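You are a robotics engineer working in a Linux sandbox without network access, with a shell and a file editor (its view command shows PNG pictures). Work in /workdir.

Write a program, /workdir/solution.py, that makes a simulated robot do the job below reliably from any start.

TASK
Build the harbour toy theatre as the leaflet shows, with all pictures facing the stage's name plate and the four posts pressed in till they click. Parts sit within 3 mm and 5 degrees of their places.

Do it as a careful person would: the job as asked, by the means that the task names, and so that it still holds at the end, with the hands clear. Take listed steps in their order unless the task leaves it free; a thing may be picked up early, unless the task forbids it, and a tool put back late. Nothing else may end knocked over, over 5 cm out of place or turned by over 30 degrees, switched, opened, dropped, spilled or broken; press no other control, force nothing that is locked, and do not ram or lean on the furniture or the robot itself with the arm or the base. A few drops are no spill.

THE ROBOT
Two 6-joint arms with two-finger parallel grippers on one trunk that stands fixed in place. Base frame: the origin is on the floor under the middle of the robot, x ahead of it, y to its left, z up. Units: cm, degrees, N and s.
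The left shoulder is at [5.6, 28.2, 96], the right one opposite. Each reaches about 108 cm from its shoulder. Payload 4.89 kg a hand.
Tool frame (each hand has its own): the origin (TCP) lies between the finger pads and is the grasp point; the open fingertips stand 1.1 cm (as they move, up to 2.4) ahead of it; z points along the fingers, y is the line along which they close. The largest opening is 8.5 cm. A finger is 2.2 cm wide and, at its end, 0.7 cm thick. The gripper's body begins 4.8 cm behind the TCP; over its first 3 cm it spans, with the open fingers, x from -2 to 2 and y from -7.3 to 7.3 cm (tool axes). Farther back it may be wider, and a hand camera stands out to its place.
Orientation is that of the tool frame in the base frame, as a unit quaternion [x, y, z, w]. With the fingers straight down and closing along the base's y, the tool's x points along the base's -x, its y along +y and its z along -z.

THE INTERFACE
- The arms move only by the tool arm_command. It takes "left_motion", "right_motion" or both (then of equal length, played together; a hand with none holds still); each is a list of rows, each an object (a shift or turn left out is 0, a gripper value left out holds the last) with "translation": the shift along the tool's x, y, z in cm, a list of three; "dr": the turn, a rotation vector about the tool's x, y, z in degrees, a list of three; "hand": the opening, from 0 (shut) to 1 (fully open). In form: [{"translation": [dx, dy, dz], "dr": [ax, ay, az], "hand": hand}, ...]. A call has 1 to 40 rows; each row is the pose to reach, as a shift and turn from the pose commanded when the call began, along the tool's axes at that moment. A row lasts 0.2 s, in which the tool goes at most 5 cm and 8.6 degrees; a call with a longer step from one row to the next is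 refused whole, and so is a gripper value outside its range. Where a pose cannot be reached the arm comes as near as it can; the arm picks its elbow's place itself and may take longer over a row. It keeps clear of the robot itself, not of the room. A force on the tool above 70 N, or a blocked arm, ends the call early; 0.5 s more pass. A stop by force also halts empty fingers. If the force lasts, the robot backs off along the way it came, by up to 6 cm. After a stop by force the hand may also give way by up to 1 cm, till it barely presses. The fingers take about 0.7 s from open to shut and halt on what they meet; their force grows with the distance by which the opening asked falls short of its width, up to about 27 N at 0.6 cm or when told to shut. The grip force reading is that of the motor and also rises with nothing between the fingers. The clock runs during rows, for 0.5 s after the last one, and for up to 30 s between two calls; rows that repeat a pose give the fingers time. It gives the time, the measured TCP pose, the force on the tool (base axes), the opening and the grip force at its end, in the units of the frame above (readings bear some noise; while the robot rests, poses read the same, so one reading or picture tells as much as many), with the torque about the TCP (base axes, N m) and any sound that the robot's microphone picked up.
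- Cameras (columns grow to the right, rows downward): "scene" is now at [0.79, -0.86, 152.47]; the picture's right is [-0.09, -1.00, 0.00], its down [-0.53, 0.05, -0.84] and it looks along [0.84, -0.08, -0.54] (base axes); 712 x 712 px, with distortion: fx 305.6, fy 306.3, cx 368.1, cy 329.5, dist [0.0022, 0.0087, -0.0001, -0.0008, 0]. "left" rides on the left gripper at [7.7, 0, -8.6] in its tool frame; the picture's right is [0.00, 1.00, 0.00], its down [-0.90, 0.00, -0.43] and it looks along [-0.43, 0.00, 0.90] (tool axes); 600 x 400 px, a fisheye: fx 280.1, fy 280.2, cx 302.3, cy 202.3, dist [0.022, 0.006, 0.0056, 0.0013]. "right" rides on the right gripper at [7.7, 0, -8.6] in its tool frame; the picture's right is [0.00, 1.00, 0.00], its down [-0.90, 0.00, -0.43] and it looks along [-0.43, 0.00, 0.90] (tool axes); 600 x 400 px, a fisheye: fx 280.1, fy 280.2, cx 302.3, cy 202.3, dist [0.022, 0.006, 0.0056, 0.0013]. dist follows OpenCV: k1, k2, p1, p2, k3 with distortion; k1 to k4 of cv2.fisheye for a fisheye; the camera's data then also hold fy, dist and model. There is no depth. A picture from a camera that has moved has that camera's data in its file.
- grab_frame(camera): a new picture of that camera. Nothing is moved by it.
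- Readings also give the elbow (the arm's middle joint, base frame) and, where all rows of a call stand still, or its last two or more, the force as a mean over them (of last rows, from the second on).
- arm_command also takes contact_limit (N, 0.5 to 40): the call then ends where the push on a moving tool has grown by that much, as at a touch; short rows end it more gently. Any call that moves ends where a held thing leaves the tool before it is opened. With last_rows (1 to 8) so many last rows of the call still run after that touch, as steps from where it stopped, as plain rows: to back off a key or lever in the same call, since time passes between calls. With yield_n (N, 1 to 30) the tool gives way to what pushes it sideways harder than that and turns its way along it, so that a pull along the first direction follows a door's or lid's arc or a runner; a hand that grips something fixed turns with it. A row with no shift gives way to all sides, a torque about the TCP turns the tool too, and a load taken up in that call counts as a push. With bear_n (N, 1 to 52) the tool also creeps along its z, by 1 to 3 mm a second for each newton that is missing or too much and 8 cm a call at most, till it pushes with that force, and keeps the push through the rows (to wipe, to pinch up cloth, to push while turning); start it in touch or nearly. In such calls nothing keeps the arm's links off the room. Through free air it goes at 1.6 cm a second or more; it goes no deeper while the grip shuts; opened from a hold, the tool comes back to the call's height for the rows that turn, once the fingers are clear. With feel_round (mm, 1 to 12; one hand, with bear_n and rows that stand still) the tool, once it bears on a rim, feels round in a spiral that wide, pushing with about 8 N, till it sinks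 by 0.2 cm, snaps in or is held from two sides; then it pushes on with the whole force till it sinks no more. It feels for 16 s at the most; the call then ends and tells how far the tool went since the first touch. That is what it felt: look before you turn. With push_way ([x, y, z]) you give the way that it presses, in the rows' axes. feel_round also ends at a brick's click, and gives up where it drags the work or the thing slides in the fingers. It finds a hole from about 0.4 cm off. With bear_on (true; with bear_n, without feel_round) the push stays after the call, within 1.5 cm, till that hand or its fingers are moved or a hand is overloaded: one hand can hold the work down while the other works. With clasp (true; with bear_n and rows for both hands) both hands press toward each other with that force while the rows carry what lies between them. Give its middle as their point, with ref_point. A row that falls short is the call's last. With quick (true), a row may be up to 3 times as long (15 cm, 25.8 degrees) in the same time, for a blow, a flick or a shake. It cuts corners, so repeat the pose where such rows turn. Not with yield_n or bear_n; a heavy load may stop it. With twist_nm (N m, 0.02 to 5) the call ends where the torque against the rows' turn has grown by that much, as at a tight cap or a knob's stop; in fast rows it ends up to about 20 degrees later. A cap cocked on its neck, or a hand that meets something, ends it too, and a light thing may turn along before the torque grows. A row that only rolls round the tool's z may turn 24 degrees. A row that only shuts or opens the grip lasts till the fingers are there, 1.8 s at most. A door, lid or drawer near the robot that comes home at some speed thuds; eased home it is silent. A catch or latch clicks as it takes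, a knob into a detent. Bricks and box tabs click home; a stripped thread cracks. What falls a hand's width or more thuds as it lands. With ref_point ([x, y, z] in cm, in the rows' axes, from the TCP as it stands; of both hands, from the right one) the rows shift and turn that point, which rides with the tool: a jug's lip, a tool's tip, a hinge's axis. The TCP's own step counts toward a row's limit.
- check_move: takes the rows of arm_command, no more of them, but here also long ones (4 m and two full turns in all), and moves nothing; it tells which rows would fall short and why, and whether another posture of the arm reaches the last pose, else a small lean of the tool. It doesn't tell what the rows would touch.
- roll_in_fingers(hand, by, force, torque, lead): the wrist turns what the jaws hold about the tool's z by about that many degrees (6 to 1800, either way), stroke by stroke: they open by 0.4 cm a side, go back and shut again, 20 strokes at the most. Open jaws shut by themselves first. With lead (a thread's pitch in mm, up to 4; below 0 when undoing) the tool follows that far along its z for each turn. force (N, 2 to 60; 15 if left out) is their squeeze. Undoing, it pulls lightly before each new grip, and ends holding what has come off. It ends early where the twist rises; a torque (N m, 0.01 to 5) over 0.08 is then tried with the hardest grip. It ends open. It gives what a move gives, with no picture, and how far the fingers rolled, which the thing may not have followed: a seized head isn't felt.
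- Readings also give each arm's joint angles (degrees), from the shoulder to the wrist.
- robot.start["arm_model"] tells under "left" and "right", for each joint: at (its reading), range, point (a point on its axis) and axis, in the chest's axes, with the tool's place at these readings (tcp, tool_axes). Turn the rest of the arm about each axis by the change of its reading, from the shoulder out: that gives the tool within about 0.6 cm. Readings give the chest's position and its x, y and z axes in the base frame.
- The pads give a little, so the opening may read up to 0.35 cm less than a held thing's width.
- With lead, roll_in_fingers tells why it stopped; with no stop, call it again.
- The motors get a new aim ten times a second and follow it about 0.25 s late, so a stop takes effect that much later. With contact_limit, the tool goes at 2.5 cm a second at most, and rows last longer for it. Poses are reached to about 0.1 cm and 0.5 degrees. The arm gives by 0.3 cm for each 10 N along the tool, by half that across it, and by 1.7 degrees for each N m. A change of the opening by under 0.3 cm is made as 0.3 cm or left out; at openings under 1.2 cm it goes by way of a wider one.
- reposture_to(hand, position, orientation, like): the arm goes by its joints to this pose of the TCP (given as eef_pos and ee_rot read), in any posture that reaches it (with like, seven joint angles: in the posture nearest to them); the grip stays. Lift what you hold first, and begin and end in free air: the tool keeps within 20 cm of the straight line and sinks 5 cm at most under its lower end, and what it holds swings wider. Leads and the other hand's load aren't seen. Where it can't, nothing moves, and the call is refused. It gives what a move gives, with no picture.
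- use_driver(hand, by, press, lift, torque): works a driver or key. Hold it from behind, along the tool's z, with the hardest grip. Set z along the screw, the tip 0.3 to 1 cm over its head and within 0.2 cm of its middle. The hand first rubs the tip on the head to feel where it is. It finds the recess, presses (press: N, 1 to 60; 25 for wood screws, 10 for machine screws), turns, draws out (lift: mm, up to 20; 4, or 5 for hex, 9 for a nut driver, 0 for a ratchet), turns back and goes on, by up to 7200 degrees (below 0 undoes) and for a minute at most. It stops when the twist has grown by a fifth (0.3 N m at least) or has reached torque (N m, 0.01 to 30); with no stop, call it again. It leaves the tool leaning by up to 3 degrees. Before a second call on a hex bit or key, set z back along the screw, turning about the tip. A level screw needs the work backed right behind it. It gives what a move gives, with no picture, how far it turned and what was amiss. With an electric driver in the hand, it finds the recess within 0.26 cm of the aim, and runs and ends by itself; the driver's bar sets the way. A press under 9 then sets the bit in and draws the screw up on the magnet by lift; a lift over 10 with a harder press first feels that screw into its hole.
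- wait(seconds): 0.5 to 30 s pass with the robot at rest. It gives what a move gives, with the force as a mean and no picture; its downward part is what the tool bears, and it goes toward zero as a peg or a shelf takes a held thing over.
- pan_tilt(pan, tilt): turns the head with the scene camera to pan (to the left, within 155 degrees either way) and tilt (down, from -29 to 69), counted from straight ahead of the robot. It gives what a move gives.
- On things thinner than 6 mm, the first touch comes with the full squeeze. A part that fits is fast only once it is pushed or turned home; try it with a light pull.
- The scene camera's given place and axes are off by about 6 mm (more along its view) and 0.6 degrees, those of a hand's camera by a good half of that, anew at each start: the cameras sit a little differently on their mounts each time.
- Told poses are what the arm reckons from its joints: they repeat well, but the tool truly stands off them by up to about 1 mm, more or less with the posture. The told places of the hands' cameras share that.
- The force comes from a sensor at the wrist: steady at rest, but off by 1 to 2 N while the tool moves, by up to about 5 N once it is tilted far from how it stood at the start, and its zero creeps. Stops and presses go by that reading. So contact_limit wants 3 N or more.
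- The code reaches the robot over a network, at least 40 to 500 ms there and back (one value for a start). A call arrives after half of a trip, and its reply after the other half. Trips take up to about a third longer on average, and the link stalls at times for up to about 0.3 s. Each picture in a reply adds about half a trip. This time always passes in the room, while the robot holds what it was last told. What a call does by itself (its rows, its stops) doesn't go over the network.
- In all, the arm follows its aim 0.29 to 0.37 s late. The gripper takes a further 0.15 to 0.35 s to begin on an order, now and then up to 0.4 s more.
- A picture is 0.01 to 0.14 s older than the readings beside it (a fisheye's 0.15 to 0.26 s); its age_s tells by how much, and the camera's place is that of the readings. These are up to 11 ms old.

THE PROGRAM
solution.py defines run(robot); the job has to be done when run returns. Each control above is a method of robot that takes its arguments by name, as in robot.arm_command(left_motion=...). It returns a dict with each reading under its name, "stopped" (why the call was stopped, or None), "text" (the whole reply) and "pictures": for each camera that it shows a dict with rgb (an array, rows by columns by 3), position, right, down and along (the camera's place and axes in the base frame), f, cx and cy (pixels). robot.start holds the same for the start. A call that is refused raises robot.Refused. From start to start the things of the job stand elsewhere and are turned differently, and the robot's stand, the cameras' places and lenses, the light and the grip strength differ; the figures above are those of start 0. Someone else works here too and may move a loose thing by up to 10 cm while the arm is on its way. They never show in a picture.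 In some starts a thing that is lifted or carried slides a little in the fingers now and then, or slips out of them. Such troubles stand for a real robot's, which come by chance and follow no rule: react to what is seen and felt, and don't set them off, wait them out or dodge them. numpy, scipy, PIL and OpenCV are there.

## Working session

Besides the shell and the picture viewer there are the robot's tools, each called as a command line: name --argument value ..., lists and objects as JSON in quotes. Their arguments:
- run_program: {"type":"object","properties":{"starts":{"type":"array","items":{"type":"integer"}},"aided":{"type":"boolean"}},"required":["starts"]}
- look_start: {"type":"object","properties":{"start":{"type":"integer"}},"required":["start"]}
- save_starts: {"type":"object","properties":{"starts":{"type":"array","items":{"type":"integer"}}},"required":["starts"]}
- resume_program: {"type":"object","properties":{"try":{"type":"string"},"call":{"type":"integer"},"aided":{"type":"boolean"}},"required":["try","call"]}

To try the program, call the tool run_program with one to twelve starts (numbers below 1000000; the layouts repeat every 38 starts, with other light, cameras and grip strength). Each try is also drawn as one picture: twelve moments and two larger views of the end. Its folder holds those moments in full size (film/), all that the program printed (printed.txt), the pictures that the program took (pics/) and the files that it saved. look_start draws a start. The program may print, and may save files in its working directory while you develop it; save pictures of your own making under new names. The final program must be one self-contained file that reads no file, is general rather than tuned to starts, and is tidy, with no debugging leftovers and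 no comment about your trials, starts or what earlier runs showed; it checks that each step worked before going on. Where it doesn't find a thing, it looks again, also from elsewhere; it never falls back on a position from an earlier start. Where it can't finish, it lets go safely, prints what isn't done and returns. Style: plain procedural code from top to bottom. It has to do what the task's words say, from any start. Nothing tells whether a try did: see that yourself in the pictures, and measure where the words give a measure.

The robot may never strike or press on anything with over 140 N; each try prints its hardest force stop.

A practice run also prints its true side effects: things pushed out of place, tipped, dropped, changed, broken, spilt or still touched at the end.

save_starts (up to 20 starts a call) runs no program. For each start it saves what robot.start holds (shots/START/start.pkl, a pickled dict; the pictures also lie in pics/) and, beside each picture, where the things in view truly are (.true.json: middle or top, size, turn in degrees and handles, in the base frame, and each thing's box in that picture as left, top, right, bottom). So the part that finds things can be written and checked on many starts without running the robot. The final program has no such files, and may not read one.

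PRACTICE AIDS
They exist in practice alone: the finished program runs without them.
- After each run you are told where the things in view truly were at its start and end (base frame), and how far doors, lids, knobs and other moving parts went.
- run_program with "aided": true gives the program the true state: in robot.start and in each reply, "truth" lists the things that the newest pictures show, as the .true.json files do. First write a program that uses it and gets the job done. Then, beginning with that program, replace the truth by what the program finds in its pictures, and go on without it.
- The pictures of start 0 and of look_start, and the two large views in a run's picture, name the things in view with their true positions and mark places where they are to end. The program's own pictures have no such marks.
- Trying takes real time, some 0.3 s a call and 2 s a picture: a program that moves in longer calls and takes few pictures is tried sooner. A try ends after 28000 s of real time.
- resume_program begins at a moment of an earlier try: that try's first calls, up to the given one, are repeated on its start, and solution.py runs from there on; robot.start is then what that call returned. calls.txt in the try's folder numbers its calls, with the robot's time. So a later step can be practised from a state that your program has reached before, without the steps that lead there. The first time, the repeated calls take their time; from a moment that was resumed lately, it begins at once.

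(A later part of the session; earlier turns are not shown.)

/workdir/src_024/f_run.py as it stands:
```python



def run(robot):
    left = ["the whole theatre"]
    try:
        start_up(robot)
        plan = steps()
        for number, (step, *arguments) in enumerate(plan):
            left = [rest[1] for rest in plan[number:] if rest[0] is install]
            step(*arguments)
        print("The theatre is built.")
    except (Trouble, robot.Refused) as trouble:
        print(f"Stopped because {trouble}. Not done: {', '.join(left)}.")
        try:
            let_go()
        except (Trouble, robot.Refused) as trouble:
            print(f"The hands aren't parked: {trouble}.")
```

```bash
cd /workdir && cat src/e_parts.py
```

```text
# ---------------------------------------------------------------- choosing a grip

def room(tool, points, opening, width, margin=0.0, between_fingers=False):
    """How much farther the gripper can come along its z before it meets any of the points."""
    x, y, z = ((points - tool[:3, 3]) @ tool[:3, :3]).T
    tip, aside, beyond = fingertips(width), np.abs(x) - margin, np.abs(y) - opening / 2 - margin
    finger = (beyond > -0.15) | (not between_fingers)
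    zones = [finger & (aside < 1.25) & (beyond < 0.8), finger & (aside < 2.0) & (np.abs(y) < 7.4 + margin),
             np.hypot(x, y) < 4.2 + margin, np.hypot(x - 7, y) < 3.5 + margin, np.hypot(x, y) < 7]
    return (z - np.select(zones, [tip, tip - 3.3 - 0.72 * (beyond - 1.6).clip(0), -4.6, -7, -20], -99)).min()


def table_room(tool, opening, width):
    """The same for the table."""
    tip, half = fingertips(width), opening / 2
    corners = [(x * a, y * b, c) for a, b, c in ((1.1, half + 0.7, tip), (2, half + 3.4, tip - 4.7), (2, 7.3, -4.8))
               for x in (-1, 1) for y in (-1, 1)]
    return (carried(tool, corners + [(9.5, 0, -7.5)])[:, 2].min() - TABLE_Z) / -tool[2, 2]


def pinches(part):
    """Grips across a part's thin axes that point more or less down, with the fingertips just at it, and their widths."""
    for roll, pitch in itertools.product((0,) if part["kind"] == "post" else (0, 90), range(0, 360, 15)):
        frame = pose(roll=roll) @ pose(pitch=pitch)
        local = surface(part) @ frame[:3, :3]
        if (part["pose"] @ frame)[2, 2] > -0.62:
            continue
        for x in np.arange(local[:, 0].min() + 1.0, local[:, 0].max() - 0.9, 0.8):
            band = local[np.abs(local[:, 0] - x) < 1.15]
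            band = band[band[:, 2] < band[:, 2].min() + 3.0]
            low, high = band[:, 1].min(), band[:, 1].max()
            sides = [band[(np.abs(band[:, 1] - y) < 0.1 + 0.03 * (high - low)) & (np.abs(band[:, 0] - x) < 0.5), 2]
                     for y in (low, high)]
            if high - low < 7.8 and all(len(side) for side in sides):
                grip = frame @ pose(x, (low + high) / 2, max(side.min() for side in sides) - fingertips(high - low))
                yield from ((grip @ pose(yaw=yaw), high - low) for yaw in (0, 180))


def seat_for(side, part, grip):
    """The wrist's turn at the stage with this grip, and the one of the part's like seats that suits it."""
    turns = [abs(wrist_turn(side, named("stage")["pose"] @ seat @ grip)) for seat in part["seats"]]
    best = 0 if part["kind"] == "post" and turns[0] < 155 else np.argmin(turns)
    return turns[best], part["seats"][best]


def usual_grips(side, part):
    """The grips with which this hand can place the part, the easiest first."""
    ways = [(seat_for(side, part, grip)[0], grip) for grip in (part["usual"], part["usual"] @ pose(yaw=180))]
    return [grip for turn, grip in sorted(ways, key=lambda way: way[0]) if turn < 158]


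def free_spot(side):
    return np.array([59.0, named("stage")["pose"][1, 3] + 27 * SIDES[side], TABLE_Z + 30])


def handover(side, part, grip, width):
    """The other hand's grip and the part's pose for passing it on, with the hands meeting like a V; None if there is none."""
    giver, ways = carried(grip, surface(shape(gripper_faces(width + 1), 1.0))), []
    for other in usual_grips(OTHER[side], part):
        half = np.arccos(np.clip(grip[:3, 2] @ other[:3, 2], -1, 1)) / 2
        if 20 < np.degrees(half) < 62 and room(other, giver, part["thickness"] + 2.4, part["thickness"], 0.2) > 0.3:
            downs = [(0, -SIDES[hand] * np.sin(half), -np.cos(half)) for hand in (side, OTHER[side])]
            turn = Rotation.align_vectors(downs, [grip[:3, 2], other[:3, 2]])[0].as_rotvec(degrees=True)
            for yaw in (0, -20, 20):
                where = pose(*free_spot(side), yaw) @ offsets(np.r_[0, 0, 0, turn]) @ pose(*-grip[:3, 3])
                strain = max(abs(wrist_turn(side, where @ grip)), abs(wrist_turn(OTHER[side], where @ other)), 130)
                ways += [(strain + abs(yaw) / 2, other, where)] * int(strain < 155)
    return min(ways, key=lambda way: way[0])[1:] if ways else None


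def choose_grasp(part, random):
    """The best way to take a part as it lies: the hand, the grip, its width and the opening; None if there is none."""
    others, own, plans = obstacles(part), carried(part["pose"], surface(part)), []
    deep = min(part["points"][np.abs(part["points"][:, 0] - part["usual"][0, 3]) < 1.2, 2].max()
               - carried(part["usual"], (0, 0, fingertips(part["thickness"])))[2], 6)
    usual = [(backed(part["usual"] @ pose(yaw=yaw), deep), part["thickness"]) for yaw in (0, 180)]
    for number, (grip, width) in enumerate(usual + list(pinches(part))):
        tool, most = part["pose"] @ grip, deep if number < 2 else 3.0
        for opening in (min(width + 1.4, 8.5), width + 0.6) if tool[2, 2] < -0.62 else ():
            depth = min(most, table_room(tool, opening, width), room(tool, others, opening, width),
                        room(tool, own, opening, width, 0, True))
            if depth > (0.6 * min(most, 3) if number < 2 else 0.25 if part["kind"] == "flat" and width > 1 else 0.6):
                lever = np.linalg.norm((middle_of(part) - grip[:3, 3]) @ grip[:3, :2])
                merit = min(depth, 2) - lever / 5 - width / 6 - 3 * tool[2, 2] + 0.7 * (opening - width)
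                plans.append((merit + 10 * (number < 2) + random(), number < 2, backed(grip, -depth), width, opening))
                break
    last_resort = None
    for _, is_usual, grip, width, opening in sorted(plans, key=lambda plan: -plan[0]):
        tool = part["pose"] @ grip
        for side in sorted(SIDES, key=lambda side: -SIDES[side] * tool[1, 3]):
            if abs(wrist_turn(side, tool)) < 150 and spare_reach(side, tool) > (-6 if is_usual and deep > 2 else 0.3):
                if seat_for(side, part, grip)[0] < 158 if is_usual else handover(side, part, grip, width):
                    return side, grip, width, opening
                last_resort = last_resort or (side, grip, width, opening)
    return last_resort


# ---------------------------------------------------------------- taking parts

EDGE_HEADING = 50.0


def check_hold(side, part):
    if abs(readings[side + "_width"] - part["width"]) > 0.25 + 0.05 * part["width"]:
        raise Trouble(f"the {part['name']} isn't in the fingers")


def standoff(part, grip):
    """How far back from a grip the fingertips are just clear of the part."""
    x, _, z = carried(np.linalg.inv(grip), surface(part)).T
    return fingertips(0) - z[np.abs(x) < 1.5].min()


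def close_on(side, part, grip, width):
    """Shuts the fingers on a part, and notes how they hold it."""
    grip = backed(grip, -between(part["pose"] @ grip, tool_of(side))[2])
    advance = fingertips(width) - fingertips(readings[side + "_width"]) if readings["stopped"] else 0
    command(side, [backed(tool_of(side), advance)] * 6, 0)
    part["width"], part["grip"] = width, backed(grip, advance)
    check_hold(side, part)
    part["on"] = hands[side]
    put(part, tool_of(side) @ np.linalg.inv(part["grip"]))


def take(side, part, grip, width, opening):
    """Grips a part after a look from above and a last one from close by; tells whether it was still in place."""
    over, in_holder = standoff(part, grip), part["on"] is named("holder")
    tool = part["pose"] @ grip
    park(OTHER[side])
    travel(side, backed(tool, np.clip((tool[2, 3] - clear_z() - 1) / tool[2, 2], over + 1.2, 28)), 3.0 if in_holder else opening)
    seen = False
    for close in (False, True):
        before = part["pose"]
        if close:
            move(side, backed(before @ grip, over + 1.2), contact_limit=10)
        seen |= spot_part(look(side), part)
        if np.linalg.norm(between(before @ grip, part["pose"] @ grip) / (1, 1, 1, 6, 6, 6)) > 1.0:
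            return False
    if not seen:
        raise Trouble("it isn't where it was seen")
    tool = within_reach(side, part["pose"] @ grip, 0.3)
    move(side, backed(tool, over + 0.8))
    if in_holder:
        move(side, backed(tool, over - 0.8), contact_limit=8)
        set_opening(side, opening)
    glide(side, backed(tool, -0.8 * (over < 1.3)), contact_limit=5 if over < 1.3 else 8)
    if between(tool_of(side), tool)[2] > 0.5:
        raise Trouble(f"the fingers met something above the {part['name']}")
    close_on(side, part, grip, width)
    return True


def hindrance(part, shifts):
    """For each shift of a lying part, how much it would run into other things, and how much room it would end with."""
    own, others = carried(part["pose"], surface(part))[::3], obstacles(part, 45)
    walls = KDTree(np.r_[others[others[:, 2] > own[:, 2].min() + 0.25, :2], [(0, 0)]])
    for shift in shifts:
        gaps = walls.query(own[:, :2] + np.linspace(0, 1, 12)[:, None, None] * shift[:2], distance_upper_bound=2.5)[0]
        crowded = (gaps < 0.45).mean(1)
        yield 100 * (crowded.max() - crowded[0]) + 3 * crowded[-1] - min(gaps[-1].min(), 2.5)


def drag(side, part, tool, opening, motion):
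    """Presses the fingertips on a part from a pose that just touches it, and takes it along by a level motion."""
    park(OTHER[side])
    travel(side, backed(tool, 2), opening)
    glide(side, backed(tool, -1), contact_limit=5)
    glide(side, motion @ tool_of(side), pace=0.4, bear_n=9)
    put(part, motion @ part["pose"])
    glide(side, raised(tool_of(side), 5))


def nudge(part):
    """Draws a part that can't be gripped where it lies a little way toward free table."""
    own, others = carried(part["pose"], surface(part)), obstacles(part)
    middle = carried(part["pose"], middle_of(part))
    side = nearer_hand(middle)
    shifts = np.array([length * level(angle) for length in (1.5, 4, 8) for angle in range(0, 360, 20)])
    costs = list(hindrance(part, shifts)) + 0.1 * np.linalg.norm((middle + shifts - free_spot(side))[:, :2], axis=1)
    lengthways = part["pose"][:, 2 if part["kind"] == "post" else 0]
    yaws = [wrapped(bearing(lengthways) + turn, bearing(from_shoulder(side, middle)), 180) for turn in (0, 90)]
    for point, yaw in itertools.product(sorted(own[::5], key=lambda point: np.linalg.norm((point - middle)[:2])), yaws):
        tool = within_reach(side, raised(fingers_down(point, yaw), 10))
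        tool = backed(tool, -room(tool, own, 0, 0))
        if room(tool, others, 0, 0) > 0.3:
            return drag(side, part, tool, 0, pose(*shifts[costs.argmin()]))
    raise Trouble("it lies where the fingers can't get at it")


def take_at_edge(part):
    """Takes a flat too wide to pinch by its faces, with the right hand held level; tells whether it did.

    Till a corner of it stands out over the table's near edge, it is only slid toward there.
    """
    y = free_spot("left")[1] + 3
    spot = np.array([table_edge(part["before"][1], y) + 3.2, y, TABLE_Z + 0.2])
    middle = carried(part["pose"], middle_of(part))
    heading = wrapped(bearing(part["pose"][:, 0]), EDGE_HEADING, 180)
    shift = (spot - middle) * (1, 1, 0)
    if abs(shift[0]) < 1.5 and abs(shift[1]) < 6 and abs(heading - EDGE_HEADING) < 12:
        tool = pose(*middle, heading + 90, 0, 90) @ pose(4.6, 0, -8.4)
        park("left")
        travel("right", backed(tool, 6), 3.0)
        move("right", tool, contact_limit=8)
        close_on("right", part, np.linalg.solve(part["pose"], tool), part["thickness"])
        move("right", raised(tool_of("right"), 20))
        return True
    if np.linalg.norm(shift) > 8 and (abs(part["pose"][2, 1]) < 0.998 or next(hindrance(part, [shift])) > 0.5):
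        nudge(part)
    else:
        turn = EDGE_HEADING - heading
        tool = raised(fingers_down(middle, -turn), 0.2 + fingertips(8.5))
        drag("left", part, tool, 8.5, pose(*middle + shift, turn) @ pose(*-middle))
    return False


def floor_along(part, start, end):
    """The height at which a held part clears everything near its straight way between two points."""
    points, way = obstacles(part, 200), (end - start)[:2]
    along = ((points[:, :2] - start[:2]) @ way / max(way @ way, 1e-6)).clip(0, 1)
    size = np.linalg.norm(part["points"] - part["grip"][:3, 3], axis=1).max()
    near = np.linalg.norm(points[:, :2] - start[:2] - along[:, None] * way, axis=1) < size + 1
    return points[near, 2].max(initial=TABLE_Z) + CLEARANCE


def rise(side, part, floor):
    """Raises the held part till it is no lower than that."""
    for _ in range(2):
        if heights([part]).min() < floor - 0.5:
            move(side, raised(tool_of(side), floor - heights([part]).min()))
    check_hold(side, part)


def lift(side, part, source):
    """Draws the held part out of where it stood; a flat leaves the holder over the low flats in front of it."""
    move(side, backed(tool_of(side), 2.0), pace=0.4)
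    check_hold(side, part)
    if source is named("holder"):
        ahead = [other for other in load_of(source) if between(part["pose"], other["pose"])[1] < -1]
        rise(side, part, heights(ahead + [source]).max() + CLEARANCE)
        move(side, pose(*-12 * source["pose"][:3, 1]) @ tool_of(side))


def to_free_spot(side, part):
    spot = free_spot(side)
    rise(side, part, floor_along(part, tool_of(side)[:3, 3], spot))
    move(side, pose(*(spot - tool_of(side)[:3, 3])[:2], max(spot[2] - tool_of(side)[2, 3], 0)) @ tool_of(side))


def put_down(side, part):
    """Lays the held part on free table."""
    to_free_spot(side, part)
    lowest = min(heights([part]).min(), tool_of(side)[2, 3] - fingertips(0))
    move(side, raised(tool_of(side), TABLE_Z + CLEARANCE - lowest))
    glide(side, raised(tool_of(side), -CLEARANCE), contact_limit=4)
    set_opening(side, min(part["width"] + 1, 8.5))
    part["on"] = None
    move(side, backed(tool_of(side), standoff(part, part["grip"]) + 2))


def fit_in_hand(views, side, part):
    """Fits the held part to the views; it can only have slid and turned between the pads."""
    squared, axes = tool_of(side) @ np.linalg.inv(part["grip"]), np.abs(part["grip"][:3, 1]).round()
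    free = np.r_[1 - axes, axes]
    spread = 0.03 + free * np.repeat((0.4, 3.0), 3)
    put(part, squared @ offsets(between(squared, part["pose"]) * free))
    if refit(views, [part], spread, free * np.r_[2.5 + 2.5 * np.abs(part["grip"][:3, 2]), 24, 24, 24], 0.45) < 0.33:
        raise Trouble(f"the {part['name']} isn't to be seen in the fingers")
    return spread


def hand_over(side, part, grip, where):
    """Passes the held part to the other hand, which takes it with the given grip."""
    other, over, opening = OTHER[side], standoff(part, grip), part["width"] + 1.5
    to_free_spot(side, part)
    move(side, where @ part["grip"])
    travel(other, backed(part["pose"] @ grip, over + 12), part["thickness"] + 2.4)
    for distance in (6, 1.5):
        check_hold(side, part)
        fit_in_hand([look(side), look(other)], side, part)
        move(other, backed(part["pose"] @ grip, over + distance))
    fit_in_hand([look(side), look(other)], side, part)
    move(other, backed(part["pose"] @ grip, over + 0.8))
    move(other, part["pose"] @ grip, contact_limit=8)
    close_on(other, part, grip, part["thickness"])
    set_opening(side, min(opening, 8.5))
    move(side, backed(tool_of(side), 12))
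    park(side)


def pick(part, random):
    """One go at picking a part up; tells the hand that has it, or None where the part has only been moved or seen anew."""
    source = part["on"]
    if source is not None and part["kind"] != "bar":
        side = usual_hand(part)
        grip = usual_grips(side, part)[0] if part["kind"] == "flat" else part["usual"]
        plan = side, grip, part["thickness"], 1.5 if part["kind"] == "flat" else 3.5
    else:
        plan = choose_grasp(part, random)
    if plan is not None:
        if not take(plan[0], part, *plan[1:]):
            return None
        lift(plan[0], part, source)
        return plan[0]
    if part["name"] != "night sky":
        nudge(part)
    elif take_at_edge(part):
        return "right"
    part["views"] = []
    return None


def fetch(part, random):
    """Gets a part into a hand with its usual grip, and tells which hand that is."""
    for _ in range(8):
        if part["on"] is None and not part["views"]:
            find_again(part)
        side = pick(part, random)
        if side is None:
            continue
        grip = part["grip"]
        if grip[2, 2] < -0.999 and abs(grip[0, 3] - part["usual"][0, 3]) < 1e-3 and seat_for(side, part, grip)[0] < 158:
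            return side
        passing = handover(side, part, grip, part["width"])
        if passing:
            hand_over(side, part, *passing)
            return OTHER[side]
        put_down(side, part)
        part["views"] = []
    raise Trouble("it can't be gripped")


# ---------------------------------------------------------------- placing parts

ATTEMPTS = 6


def watch(side, point, facing):
    """Holds a hand's camera beside a point, as squarely to the facing as its side of the table allows."""
    def squareness(angle):
        cosine = np.cos(np.radians(angle - facing))
        return abs(cosine) + 0.1 * cosine - 0.002 * abs(abs(angle) - 115)

    angle = max(SIDES[side] * np.arange(70, 146, 5), key=squareness)
    tool = fingers_down((0, 0, 0), angle - 180, 45)
    tool[:3, 3] = np.r_[point[:2], max(clear_z() + 3, point[2] + 12)] + 30 * level(angle) - tool[:3, :3] @ CAMERA_IN_TOOL
    travel(side, tool, 8.5)


def measure(side, part):
    """Fits the stage and the held part to pictures from both hands."""
    check_hold(side, part)
    stage, views, drifts = named("stage"), [look(side), look(OTHER[side])], [np.zeros(6), OTHER_ARM]
    if not sight(views, stage, drifts):
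        raise Trouble("the stage isn't where it was seen")
    align(views, [[stage], [part]], [ON_TABLE, fit_in_hand(views, side, part)], drifts, reaches=(3, 2))


def seat_of(part):
    return named("stage")["pose"] @ part["seat"]


def tool_for(side, part, height):
    """The tool's pose that holds the part that high over its seat."""
    return raised(seat_of(part), height) @ np.linalg.solve(part["pose"], tool_of(side))


def off_seat(part):
    return between(seat_of(part), part["pose"])


def carry(side, part):
    """Brings the held part over its seat and the other hand's camera to watch it, following the stage if it has moved."""
    for _ in range(3):
        goal = seat_of(part)
        floor = floor_along(part, tool_of(side)[:3, 3], (goal @ part["grip"])[:3, 3])
        rise(side, part, floor)
        move(side, tool_for(side, part, floor - goal[2, 3]))
        lower = heights(with_load(named("stage"))).max() + CLEARANCE
        if lower < floor - 1:
            move(side, tool_for(side, part, lower - goal[2, 3]))
        watch(OTHER[side], (goal @ part["grip"])[:3, 3], bearing(-goal[:, 1]))
        measure(side, part)
        if distance_moved(part, at_height(seat_of(part), part["pose"][2, 3]), part["pose"]) < 1.5:
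            return
        if distance_moved(part, goal, seat_of(part)) > 3:
            park(OTHER[side])
    raise Trouble(f"the {part['name']} doesn't get over its place")


def upward_force(side):
    return readings[side + "_mean force"][2]


def start_in(side, part):
    """Feeds the held part into the mouth of its seat, feeling about if it catches; tells whether it went in."""
    move(side, tool_for(side, part, part["depth"] + 0.3))
    above, idle = pose(*(seat_of(part) - part["pose"])[:2, 3]) @ tool_of(side), np.array(readings[side + "_mean force"])
    command(side, [raised(above, -drop) for drop in (0, 0.2, 0.4, 0.55, 0.7, 0.8, 0.8, 0.8, 0.8)])
    if np.linalg.norm(readings[side + "_mean force"] - idle) > 2.5:
        pressed, axes = tool_of(side), named("stage")["pose"][:3, :2]
        path = [0.3 * min(n / 8, 1) * axes @ level(45 * n)[:2] for n in range(1, 17)] + [np.zeros(3)] * 3
        command(side, [pose(*shift) @ pressed for shift in path])
    return upward_force(side) - idle[2] < 6


def ease(side):
    """Takes back the push that the arm's give still holds."""
    for _ in range(3):
        if upward_force(side) > 4:
            command(side, [raised(tool_of(side), GIVE * upward_force(side))] * 4)


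def clicked():
    return any("snap" in sound or "click" in sound for sound in sounds)


def is_seated(part):
    miss, ends = off_seat(part), np.abs(part["points"][:, 0]).max()
    return abs(miss[1]) < 0.3 and miss[2] + ends * np.radians(abs(miss[4])) < 0.6


def push_home(side, part):
    """Pushes the held part down into its seat; tells whether it is in."""
    glide(side, raised(tool_of(side), -off_seat(part)[2] - 0.2), pace=0.2)
    if part["kind"] == "post":
        for _ in range(16):
            if not clicked() and upward_force(side) < 52:
                command(side, [raised(tool_of(side), -0.3)] * 5)
        ease(side)
        return clicked()
    ease(side)
    measure(side, part)
    return is_seated(part)


def place(side, part):
    """Sets the held part into its seat and lets go once it is in; a flat is let go narrowly, so that it stays upright."""
    sounds.clear()
    for _ in range(5):
        touched = glide(side, tool_for(side, part, part["depth"] + 0.8), contact_limit=8)["stopped"]
        measure(side, part)
        if not touched and start_in(side, part) and push_home(side, part):
            break
        glide(side, raised(tool_of(side), max(part["depth"] + 1.5 - off_seat(part)[2], 1.5)), pace=0.4)
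        measure(side, part)
    else:
        raise Trouble(f"the {part['name']} doesn't go into its place")
    set_opening(side, part["width"] + 1.0)
    if part["kind"] == "flat":
        set_opening(side, part["width"] + 0.35)
    part["on"] = named("stage")
    put(part, seat_of(part))
    move(side, raised(tool_of(side), standoff(part, part["grip"]) + 2), pace=0.5)


def let_go():
    """Takes the empty hands out of the way, then lays down what is still held; a lost part is left to be found again."""
    for side in sorted(SIDES, key=lambda side: len(load_of(hands[side]))):
        for part in load_of(hands[side]):
            try:
                check_hold(side, part)
                put_down(side, part)
            except (Trouble, robot.Refused):
                put(part, pose(*part["pose"][:2, 3], TABLE_Z))
            part["on"], part["views"] = None, []
        if tool_of(side)[2, 3] < clear_z() - 0.5:
            set_opening(side, min(readings[side + "_width"] + 1, 8.5))
            glide(side, within_reach(side, backed(tool_of(side), 4)))
        park(side)


def regroup(part, doubtful):
    """Frees the hands after a mishap, and checks that a part believed to be in its holder or tray still shows there."""
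    let_go()
    part["views"] = []
    if part["on"] is not None and (doubtful or not spot_part(overlook(usual_hand(part), part["base"]), part)):
        part["on"] = None


def install(name, seats):
    """Takes a part and sets it into a seat; after a mishap it finds the part again and starts over."""
    part, stage, random = named(name), named("stage"), np.random.default_rng(0)
    part["seats"] = seats
    part["depth"] = POST_LENGTH - PEG_LENGTH - seats[0][2, 3] if part["kind"] == "bar" else PEG_LENGTH
    part["before"] = look_over(part)
    sight(part["before"][:1], stage)
    spot_part(part["before"][0], part)
    part["origin"] = part["pose"]
    for attempt in range(ATTEMPTS):
        try:
            if attempt:
                regroup(part, attempt > 2)
            side = fetch(part, lambda: 0.2 * attempt * random.normal())
            part["seat"] = seat_for(side, part, part["grip"])[1]
            carry(side, part)
            return place(side, part)
        except (Trouble, robot.Refused) as trouble:
            print(f"Trouble with the {name}: {trouble}.")
            if part["on"] is stage:
                return let_go()
    raise Trouble(f"the {name} can't be set in its place")


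def lean_of(view, flat):
    """By how many degrees a flat leans in its slot."""
    seat = flat["pose"]
    refit([{**view, "relit": True}], [flat], (0.05, 0.03, 0.02, 2, 0.05, 0.05), (0, 0, 0, 3.5, 0, 0), 0.15)
    lean = between(seat, flat["pose"])[3]
    put(flat, seat)
    return lean


def straighten(names):
    """Stands those of the tall flats upright that lean in their slots, by closing the fingers loosely round their tops."""
    park("right")
    for name in names:
        flat, aside = named(name), 0.0
        grip, height = usual_grips("left", flat)[0], flat["points"][:, 2].max()
        grip = backed(grip, standoff(flat, grip) - 1.2)
        for number in range(4):
            travel("left", backed(flat["pose"] @ grip, 12), 8.5)
            view = look("left")
            if not sight([view], named("stage")):
                view = overlook("left", named("stage"))
            lean = lean_of(view, flat)
            if abs(lean) < 1.4:
                break
            aside += 0.07 * np.sign(lean) * (number > 0)
            tool = flat["pose"] @ pose(y=aside) @ grip
            move("left", backed(tool, 2.5), flat["thickness"] + 0.125 * height)
            if not glide("left", tool, contact_limit=5)["stopped"]:
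                set_opening("left", flat["thickness"] + 0.35)
            move("left", backed(tool, 4), pace=0.5)
    park("left")
```

```bash
cd /workdir && cat src/a_shapes.py src/c_motion.py src/f_run.py
```

```text
"""Builds the harbour toy theatre: six flats, four posts, two rails and two beams, in the leaflet's order.

Every thing is a small model of coloured faces that is matched to the pictures. Poses are 4 x 4 matrices in the
base frame; lengths are in cm and angles in degrees.
"""
import itertools

import cv2
import numpy as np
from scipy.spatial import KDTree
from scipy.spatial.transform import Rotation

TABLE_Z = 74.0
STAGE_HEIGHT = 2.0
SLOT_PITCH, SLOT_DEPTH = 2.1, 1.2
HOLE_X, HOLE_Y = 10.5, 5.8
PEG_LENGTH, POST_BODY, POST_LENGTH = 1.2, 15.0, 18.5
BAR_HEIGHT = 0.9
CAMERA_IN_TOOL = np.array([7.7, 0.0, -8.6])

GREY, NAVY = (100, 105, 100), (42, 50, 75)
WOOD, PINE, OAK = (225, 190, 110), (205, 165, 100), (165, 118, 62)
DARK, RIM, BACK, WHITE = (22, 18, 16), (105, 70, 45), (150, 115, 75), (190, 178, 150)
RED, GOLD, YELLOW, ROOF = (165, 32, 28), (205, 150, 45), (185, 145, 20), (120, 28, 18)
HIDDEN = (np.nan,) * 3


# ---------------------------------------------------------------- poses

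def pose(x=0.0, y=0.0, z=0.0, yaw=0.0, pitch=0.0, roll=0.0):
    matrix = np.eye(4)
    matrix[:3, :3] = Rotation.from_euler("ZYX", [yaw, pitch, roll], degrees=True).as_matrix()
    matrix[:3, 3] = x, y, z
    return matrix


def offsets(steps):
    """Poses from rows of a shift and a rotation vector."""
    steps = np.asarray(steps, float)
    matrix = np.zeros(steps.shape[:-1] + (4, 4))
    matrix[..., :3, :3] = Rotation.from_rotvec(steps[..., 3:], degrees=True).as_matrix()
    matrix[..., :3, 3] = steps[..., :3]
    matrix[..., 3, 3] = 1
    return matrix


def between(first, second):
    """The shift and rotation vector, in the first pose's axes, that lead to the second."""
    matrix = np.linalg.solve(first, second)
    return np.r_[matrix[:3, 3], Rotation.from_matrix(matrix[:3, :3]).as_rotvec(degrees=True)]


def carried(matrix, points):
    return np.asarray(points, float) @ matrix[:3, :3].T + matrix[:3, 3]


def unit(vectors):
    return vectors / np.maximum(np.linalg.norm(vectors, axis=-1, keepdims=True), 1e-12)


def wrapped(angle, middle=0.0, period=360.0):
    return (angle - middle + period / 2) % period - period / 2 + middle


def bearing(vector):
    return np.degrees(np.arctan2(vector[1], vector[0]))


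def level(angle):
    return np.array([np.cos(np.radians(angle)), np.sin(np.radians(angle)), 0.0])


# ---------------------------------------------------------------- shapes

LYING, STANDING, SIDEWAYS = pose(), pose(roll=90), pose(yaw=90, roll=90)
FLIPS = np.array([pose(), pose(yaw=180), pose(pitch=180), pose(roll=180)])


def rectangle(left, right, low, high):
    return [(left, low), (right, low), (right, high), (left, high)]


def disc(x, y, radius, corners=12):
    return [np.array([x, y]) + radius * level(360 * (i + 0.5) / corners)[:2] for i in range(corners)]


def paint(outline, height, colour, plane=LYING):
    """One face from an anticlockwise outline, as a list of (corners, colour)."""
    return [(carried(plane, [(a, b, height) for a, b in outline]), colour)]


def prism(outline, low, high, colour, plane=LYING, top=None, bottom=None):
    lower, upper = (carried(plane, [(a, b, c) for a, b in outline]) for c in (low, high))
    sides = [(np.array([lower[i - 1], lower[i], upper[i], upper[i - 1]]), colour) for i in range(len(outline))]
    return sides + [(upper, top or colour), (lower[::-1], bottom or colour)]


def inside(outline, u, v):
    (u0, v0), (u1, v1) = outline.T[:, :, None], np.roll(outline, 1, 0).T[:, :, None]
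    return (((v0 > v) != (v1 > v)) & (u < u0 + (v - v0) * (u1 - u0) / (v1 - v0 + 1e-12))).sum(0) % 2 == 1


def skin_of(face, spacing):
    """Rows of points spread over a face, each with its outward normal times its area, and its colour."""
    basis, height, outline, colour = face
    counts = np.ceil(np.ptp(outline, axis=0) / spacing).clip(1).astype(int)
    cell = np.ptp(outline, axis=0) / counts
    grid = outline.min(0) + (np.indices(counts).reshape(2, -1).T + 0.5) * cell
    points = grid[inside(outline, *grid.T)] @ basis[:2] + height * basis[2]
    return np.c_[points, np.tile(np.r_[basis[2] * cell.prod(), colour], (len(points), 1))]


def shape(faces, spacing=0.6):
    """Prepares faces for ray casting, and samples them and their edges."""
    prepared, edges = [], {}
    for corners, colour in faces:
        following = np.roll(corners, -1, 0)
        normal = unit(np.cross(corners, following).sum(0))
        first = unit(corners[1] - corners[0])
        basis = np.array([first, np.cross(normal, first), normal])
        prepared.append((basis, corners[0] @ normal, corners @ basis[:2].T, colour))
        edges.update({frozenset((tuple(a.round(3)), tuple(b.round(3)))): (a, b) for a, b in zip(corners, following)})
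    points, spans = [], []
    for a, b in edges.values():
        count = int(np.ceil(np.linalg.norm(b - a) / spacing))
        points += [a + (b - a) * (i + 0.5) / count for i in range(count)]
        spans += [(b - a) / count] * count
    skin = np.concatenate([skin_of(face, spacing) for face in prepared])
    return {"faces": prepared, "points": np.array(points), "spans": np.array(spans), "skin": skin,
            "colours": np.unique(skin[:, 6:], axis=0)}


def flat_faces(skyline, colour, patches=()):
    """A flat with its origin in the middle of its lower edge and its picture toward -y."""
    faces = prism([(-8.5, 0), (8.5, 0)] + list(skyline)[::-1], -0.2, 0.2, RIM, STANDING, colour, BACK)
    for layer, (outline, tint) in enumerate(patches):
        faces += paint(outline, 0.201 + layer * 1e-4, tint, STANDING)
    return faces


def wavy(mean, swing, crest, period, slope=0.0):
    return [(x, mean + slope * x + swing * np.cos(2 * np.pi * (x - crest) / period)) for x in np.linspace(-8.5, 8.5, 25)]


def lines_below(skyline, drops, colour):
    """Painted lines that follow a skyline."""
    return [([(x, z - drop - 0.12) for x, z in skyline] + [(x, z - drop + 0.12) for x, z in skyline[::-1]], colour)
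            for drop in drops]


def wave_faces(skyline, colour, drops, foam):
    return flat_faces(skyline, colour, lines_below(skyline, drops, foam))


def boat_faces():
    hull = [(-5.8, 2.8), (0.6, 2.8), (1.9, 5.6), (-7.0, 5.6)]
    jib, mainsail = [(-6.3, 6.05), (-2.85, 6.05), (-2.85, 10.6)], [(-2.45, 6.05), (1.5, 6.05), (-2.45, 11.5)]
    faces = flat_faces([(-8.5, 3.2), (8.5, 3.2)], (25, 85, 115))
    for outline, colour in ((hull, RED), (jib, WHITE), (mainsail, RED), (rectangle(-2.85, -2.45, 5.6, 11.8), NAVY)):
        faces += prism(outline, -0.2, 0.202, RIM, STANDING, colour, BACK)
    return faces


def houses_faces():
    skyline, patches = [(-8.5, 6.6), (-1.9, 6.6)], []
    for left, eaves, colour in ((-1.9, 7.4, YELLOW), (0.7, 8.8, WHITE), (3.3, 8.0, (180, 100, 12)), (5.9, 9.4, YELLOW)):
        roof = [(left, eaves), (left + 1.3, eaves + 1.3), (left + 2.6, eaves)]
        skyline += roof
        patches += [(rectangle(left, left + 2.6, 1.0, eaves), colour), (roof[::-1], ROOF)]
    return flat_faces(skyline, (165, 125, 55), patches)


def lighthouse_faces():
    def storey(low, high):
        below, above = (1.1 - (h - 9.0) * 0.095 for h in (low, high))
        return [(-5.7 - below, low), (-5.7 + below, low), (-5.7 + above, high), (-5.7 - above, high)]

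    faces = wave_faces(wavy(8.8, 1.2, -5.0, 20.4), (45, 100, 30), [0.9], (80, 125, 42))
    faces += prism(storey(9.0, 13.2), -0.2, 0.202, RIM, STANDING, WHITE, BACK)
    faces += prism([(-6.5, 13.2), (-4.9, 13.2), (-5.7, 14.3)], -0.2, 0.202, RIM, STANDING, RED, BACK)
    for low in (9.84, 11.52):
        faces += paint(storey(low, low + 0.84), 0.203, RED, STANDING)
    return faces


def stage_faces():
    """The stage with its origin in the middle of its top and its name plate toward -y."""
    faces = prism(rectangle(-12.5, 12.5, -7.5, 7.5), -STAGE_HEIGHT, 0, NAVY)
    faces += prism(rectangle(-8.6, 8.6, -7.501, 7.501), -SLOT_DEPTH, 0.001, WOOD)
    for slot in range(6):
        y = (slot - 2.5) * SLOT_PITCH
        faces += paint(rectangle(-8.6, 8.6, y - 0.22, y + 0.22), 0.002, DARK)
    for x, y in itertools.product((-HOLE_X, HOLE_X), (-HOLE_Y, HOLE_Y)):
        faces += paint(disc(x, y, 0.52), 0.002, (12, 14, 20))
    return faces


def holder_faces():
    faces = prism(rectangle(-9.7, 9.7, -10.2, 10.2), 0, 0.6, BACK, top=OAK)
    for left, right in ((-9.7, -8.7), (-6, 6), (8.7, 9.7)):
        faces += prism(rectangle(left, right, -10.2, 10.2), 0.6, 1.85, RIM, top=PINE)
    for y in 3.5 * (np.arange(6) - 2.5):
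        faces += paint(rectangle(-6, 6, y - 0.22, y + 0.22), 1.851, (70, 45, 20))
    return faces


def tray_faces():
    faces = prism(rectangle(-14.7, 14.7, -13.6, 13.6), 0, 0.4, OAK)
    for side in (-1, 1):
        faces += prism(rectangle(side * 14.5 - 0.2, side * 14.5 + 0.2, -13.6, 13.6), 0.4, 1.6, OAK)
        faces += prism(rectangle(-14.7, 14.7, side * 13.4 - 0.2, side * 13.4 + 0.2), 0.4, 1.6, OAK)
    return faces + prism(rectangle(-11, 11, -11.4, -8.4), 0.4, 1.6, OAK, top=WOOD)


def post_faces():
    """A post with its origin at its lower tip."""
    shoulder = PEG_LENGTH + POST_BODY
    faces = prism(disc(0, 0, 0.5), 0.1, PEG_LENGTH, WOOD) + prism(disc(0, 0, 0.33), shoulder, POST_LENGTH - 0.1, WOOD)
    faces += prism(disc(0, 0, 0.81), PEG_LENGTH, shoulder, RED)
    for low in (1.95, 15.0):
        faces += prism(disc(0, 0, 0.83), low, low + 0.45, GOLD)
    return faces


def bar_faces(length, hole, colour):
    """A rail or beam with its origin in the middle of its underside."""
    faces = prism(rectangle(-length / 2, length / 2, -1, 1), 0, BAR_HEIGHT, colour)
    for x in (-hole, hole):
        faces += prism(disc(x, 0, 0.41), -0.001, BAR_HEIGHT + 0.001, DARK)[-2:]
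    return faces


def sunburst_faces():
    crest = [(8.25 * x, BAR_HEIGHT + 3.6 * y) for x, y, _ in map(level, np.linspace(0, 180, 17))]
    return bar_faces(25, HOLE_X, RED) + prism(crest, 0.45, 0.85, RIM, STANDING, (185, 95, 28), BACK)


def fingertips(width):
    """How far the fingertips stand ahead of the TCP at an opening."""
    return 2.45 - 1.35 * (width / 8.5) ** 2


def gripper_faces(width):
    """The gripper's outline with its camera, a little oversize."""
    tip, half = fingertips(width), width / 2
    faces = prism(rectangle(-1.7, 1.7, -4, 4), -7, -4.7, HIDDEN) + prism(rectangle(-3.9, 3.9, -4, 4), -16, -6.5, HIDDEN)
    faces += prism(rectangle(6, 10, -2.2, 2.2), -12.5, -8.2, HIDDEN)
    links = [(half - 0.1, tip - 3.4), (1.0, -5.0), (7.3, -5.0), (half + 3.4, tip - 4.7), (half + 1.6, tip - 3.4)]
    for plane in (SIDEWAYS, pose(yaw=180) @ SIDEWAYS):
        faces += prism(rectangle(half, half + 0.9, tip - 3.8, tip + 0.15), -1.2, 1.2, HIDDEN, plane)
        faces += prism(links, -1.7, 1.7, HIDDEN, plane)
    return faces


# ---------------------------------------------------------------- motion

SIDES = {"left": 1, "right": -1}
OTHER = {"left": "right", "right": "left"}
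CLEARANCE = 4.5
GIVE = 0.04

robot = None
readings, sounds = {}, []
hands = {side: {"pose": pose()} for side in SIDES}


class Trouble(Exception):
    """A step did not work."""


def note(reply):
    readings.update(reply)
    sounds.extend(line for line in reply.get("text", "").splitlines() if line.startswith("heard"))
    for side in SIDES:
        tool = pose(*reply[side + "_eef_pos"])
        tool[:3, :3] = Rotation.from_quat(reply[side + "_ee_rot"]).as_matrix()
        put(hands[side], tool)
    return reply


def connect(the_robot):
    global robot
    robot = the_robot
    note(robot.start)


def tool_of(side):
    return hands[side]["pose"]


def look(name):
    grippers = [{**shape(gripper_faces(readings[side + "_width"]), 10), "pose": tool_of(side)} for side in SIDES]
    return make_view(name, robot.grab_frame(camera=name)["pictures"][name], grippers)


def fingers_down(point, yaw, lean=0.0):
    return pose(*point, yaw, 180 - lean)


def raised(where, height):
    return pose(z=height) @ where


def backed(tool, distance):
    return tool @ pose(z=-distance)


def at_height(where, z):
    return raised(where, z - where[2, 3])


def from_shoulder(side, point):
    return np.asarray(point) - (6.0, 42.0 * SIDES[side], 96.0)


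def arm_bearing(side, tool):
    """The way that the arm's plane points; the wrist lies 24.2 behind the TCP and 13.4 beside that plane."""
    wrist = from_shoulder(side, tool[:3, 3] - 24.2 * tool[:3, 2])
    return bearing(wrist) + SIDES[side] * np.degrees(np.arcsin(13.4 / max(np.hypot(*wrist[:2]), 13.4)))


def spare_reach(side, tool):
    """By how much the upper arm and forearm (81.7 together) are longer than this pose needs."""
    across = level(arm_bearing(side, tool) + 90)
    wrist = from_shoulder(side, tool[:3, 3] - 24.2 * tool[:3, 2])
    return 81.7 - np.linalg.norm(wrist + SIDES[side] * 13.4 * across - 10 * unit(np.cross(tool[:3, 2], across)))


def within_reach(side, tool, spare=1.0):
    """The pose, leaned outward about the TCP as far as the arm needs to get there."""
    axis = level(bearing(from_shoulder(side, tool[:3, 3])) - 90) @ tool[:3, :3]
    for lean in np.arange(0, 40, 0.5):
        leaned = tool @ offsets(np.r_[0, 0, 0, lean * axis])
        if spare_reach(side, leaned) > spare:
            return leaned
    raise Trouble(f"the {side} arm can't reach {tool[:3, 3].round()}")


def wrist_turn(side, tool):
    """How far the wrist is turned from the middle of its range at this pose."""
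    return bearing(np.cross(level(arm_bearing(side, tool) + 90), tool[:3, 2]) @ tool[:3, :2])


def command(side, poses, opening=None, **options):
    """One arm command through these poses of the tool."""
    steps = [between(tool_of(side), where) for where in poses]
    rows = [{"translation": step[:3].tolist(), "dr": step[3:].tolist()} for step in steps]
    if opening is not None:
        rows[0]["hand"] = opening / 8.5
    return note(robot.arm_command(**{side + "_motion": rows}, **options))


def glide(side, target, opening=None, pace=1.0, **options):
    """Eases the tool straight to a pose, turning it the way round that the wrist allows."""
    start = tool_of(side)
    shift = target[:3, 3] - start[:3, 3]
    tilt = Rotation.align_vectors(target[:3, 2] @ start[:3, :3], (0, 0, 1))[0].as_rotvec(degrees=True)
    way_round = sum(sign * (wrist_turn(side, where) + arm_bearing(side, where)) for sign, where in ((1, start), (-1, target)))
    turn = wrapped(between(start @ offsets(np.r_[0, 0, 0, tilt]), target)[5], way_round)

    def part_way(share):
        return pose(*share * shift) @ start @ offsets(np.r_[0, 0, 0, share * tilt]) @ pose(yaw=share * turn)

    count = int(max(np.linalg.norm(shift) / 3.0, np.hypot(turn, np.linalg.norm(tilt)) / 5.2) / pace) + 2
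    if count > 32:
        glide(side, part_way(0.5), opening, pace, **options)
        return readings if readings["stopped"] else glide(side, target, opening, pace, **options)
    shares = (1 - np.cos(np.linspace(0, np.pi, count + 1)[1:])) / 2
    return command(side, [part_way(share) for share in shares] + [target] * 2, opening, **options)


def move(side, target, opening=None, pace=1.0, **options):
    """Goes through free air, leaning the tool where the arm is too short, and checks that it got there."""
    target = within_reach(side, target, 0.3)
    glide(side, target, opening, pace, **options)
    if readings["stopped"] or np.linalg.norm(between(tool_of(side), target)[:3]) > 1.0:
        raise Trouble(f"the {side} arm fell short of {target[:3, 3].round()}: {readings['stopped']}")


def clear_z():
    """The height at which an empty hand passes over everything."""
    resting = [thing for thing in scene if not any(thing["on"] is hand for hand in hands.values())]
    return max(heights(resting).max() + 4, TABLE_Z + 23)


def travel(side, target, opening=None):
    """Goes up to a clear height, across, and down to a pose."""
    z = clear_z()
    if tool_of(side)[2, 3] < z - 0.5:
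        move(side, at_height(tool_of(side), z))
    move(side, at_height(target, max(z, target[2, 3])), opening)
    if target[2, 3] < z - 0.5:
        move(side, target)


def set_opening(side, opening):
    return command(side, [tool_of(side)] * 4, opening)


def park(side):
    rest = fingers_down((42, 56 * SIDES[side], TABLE_Z + 31), 0)
    if np.abs(between(tool_of(side), rest)).max() > 2:
        travel(side, rest, 8.5)


def aimed(point, yaw, distance, lean=0.0, roll=0.0, ahead=12.0):
    """The tool's pose from which its camera sees a point at that distance, that many degrees off the fingers' way."""
    tool = pose(yaw=yaw, roll=roll) @ pose(pitch=180 - lean)
    sight = np.array([-np.sin(np.radians(ahead)), 0, np.cos(np.radians(ahead))])
    tool[:3, 3] = point - tool[:3, :3] @ (CAMERA_IN_TOOL + distance * sight)
    return tool


# ---------------------------------------------------------------- the job

def prepare():
    """Finds the kit, brings the stage within reach, calibrates the cameras and finds the stage's front."""
    for name in ("holder", "tray", "stage"):
        survey(named(name))
    view = overlook("right", named("tray"))
    for part in load_of(named("tray")):
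        spot_part(view, part)
    park("right")
    overlook("left", named("holder"))
    overlook("left", named("stage"))
    fetch_stage()
    for side in SIDES:
        calibrate(side)
    find_name_plate()
    calibrate_head()


def set_flats():
    """Slots the flats in from front to back; the holder is drawn nearer where they are out of reach, and put back."""
    holder = named("holder")
    for slot, name in enumerate(FLATS):
        if name == "lighthouse hill":
            home = holder["pose"][:2, 3]
            pull_holder()
        install(name, [pose(0, (slot - 2.5) * SLOT_PITCH, -SLOT_DEPTH)])
    return_holder(home)


def set_posts():
    """Presses the posts in, the far ones first."""
    stage, tray = named("stage")["pose"], named("tray")["pose"]
    holes = sorted(itertools.product((-HOLE_X, HOLE_X), (-HOLE_Y, HOLE_Y)),
                   key=lambda hole: -np.linalg.norm(carried(stage, (*hole, 0)) - tray[:3, 3]))
    for n, (x, y) in enumerate(holes):
        install(f"post {n + 1}", [pose(x, y, -PEG_LENGTH, yaw + 180 * (x > 0)) for yaw in (0, 180)])


def set_roof():
    """Lays the rails on the posts and the beams on the rails, seeing to the flats before each beam covers them."""
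    for n, x in enumerate((-HOLE_X, HOLE_X)):
        install(f"rail {n + 1}", [pose(x, 0, POST_BODY, yaw) for yaw in (90, -90)])
    straighten(["night sky", "lighthouse hill", "sailing boat"])
    install("sunburst beam", [pose(0, -HOLE_Y, POST_BODY + BAR_HEIGHT)])
    straighten(["night sky", "lighthouse hill"])
    install("plain beam", [pose(0, HOLE_Y, POST_BODY + BAR_HEIGHT, yaw) for yaw in (0, 180)])


def run(robot):
    connect(robot)
    lay_out_kit()
    try:
        prepare()
        set_flats()
        set_posts()
        set_roof()
    except Exception as trouble:
        print(f"Stopped: {trouble}.")
    try:
        let_go()
    except (Trouble, robot.Refused) as trouble:
        print(f"The hands aren't parked: {trouble}.")
    missing = [thing["name"] for thing in scene if "kind" in thing and thing["on"] is not named("stage")]
    print(f"Not set in place: {', '.join(missing)}." if missing else "The theatre is built.")
```

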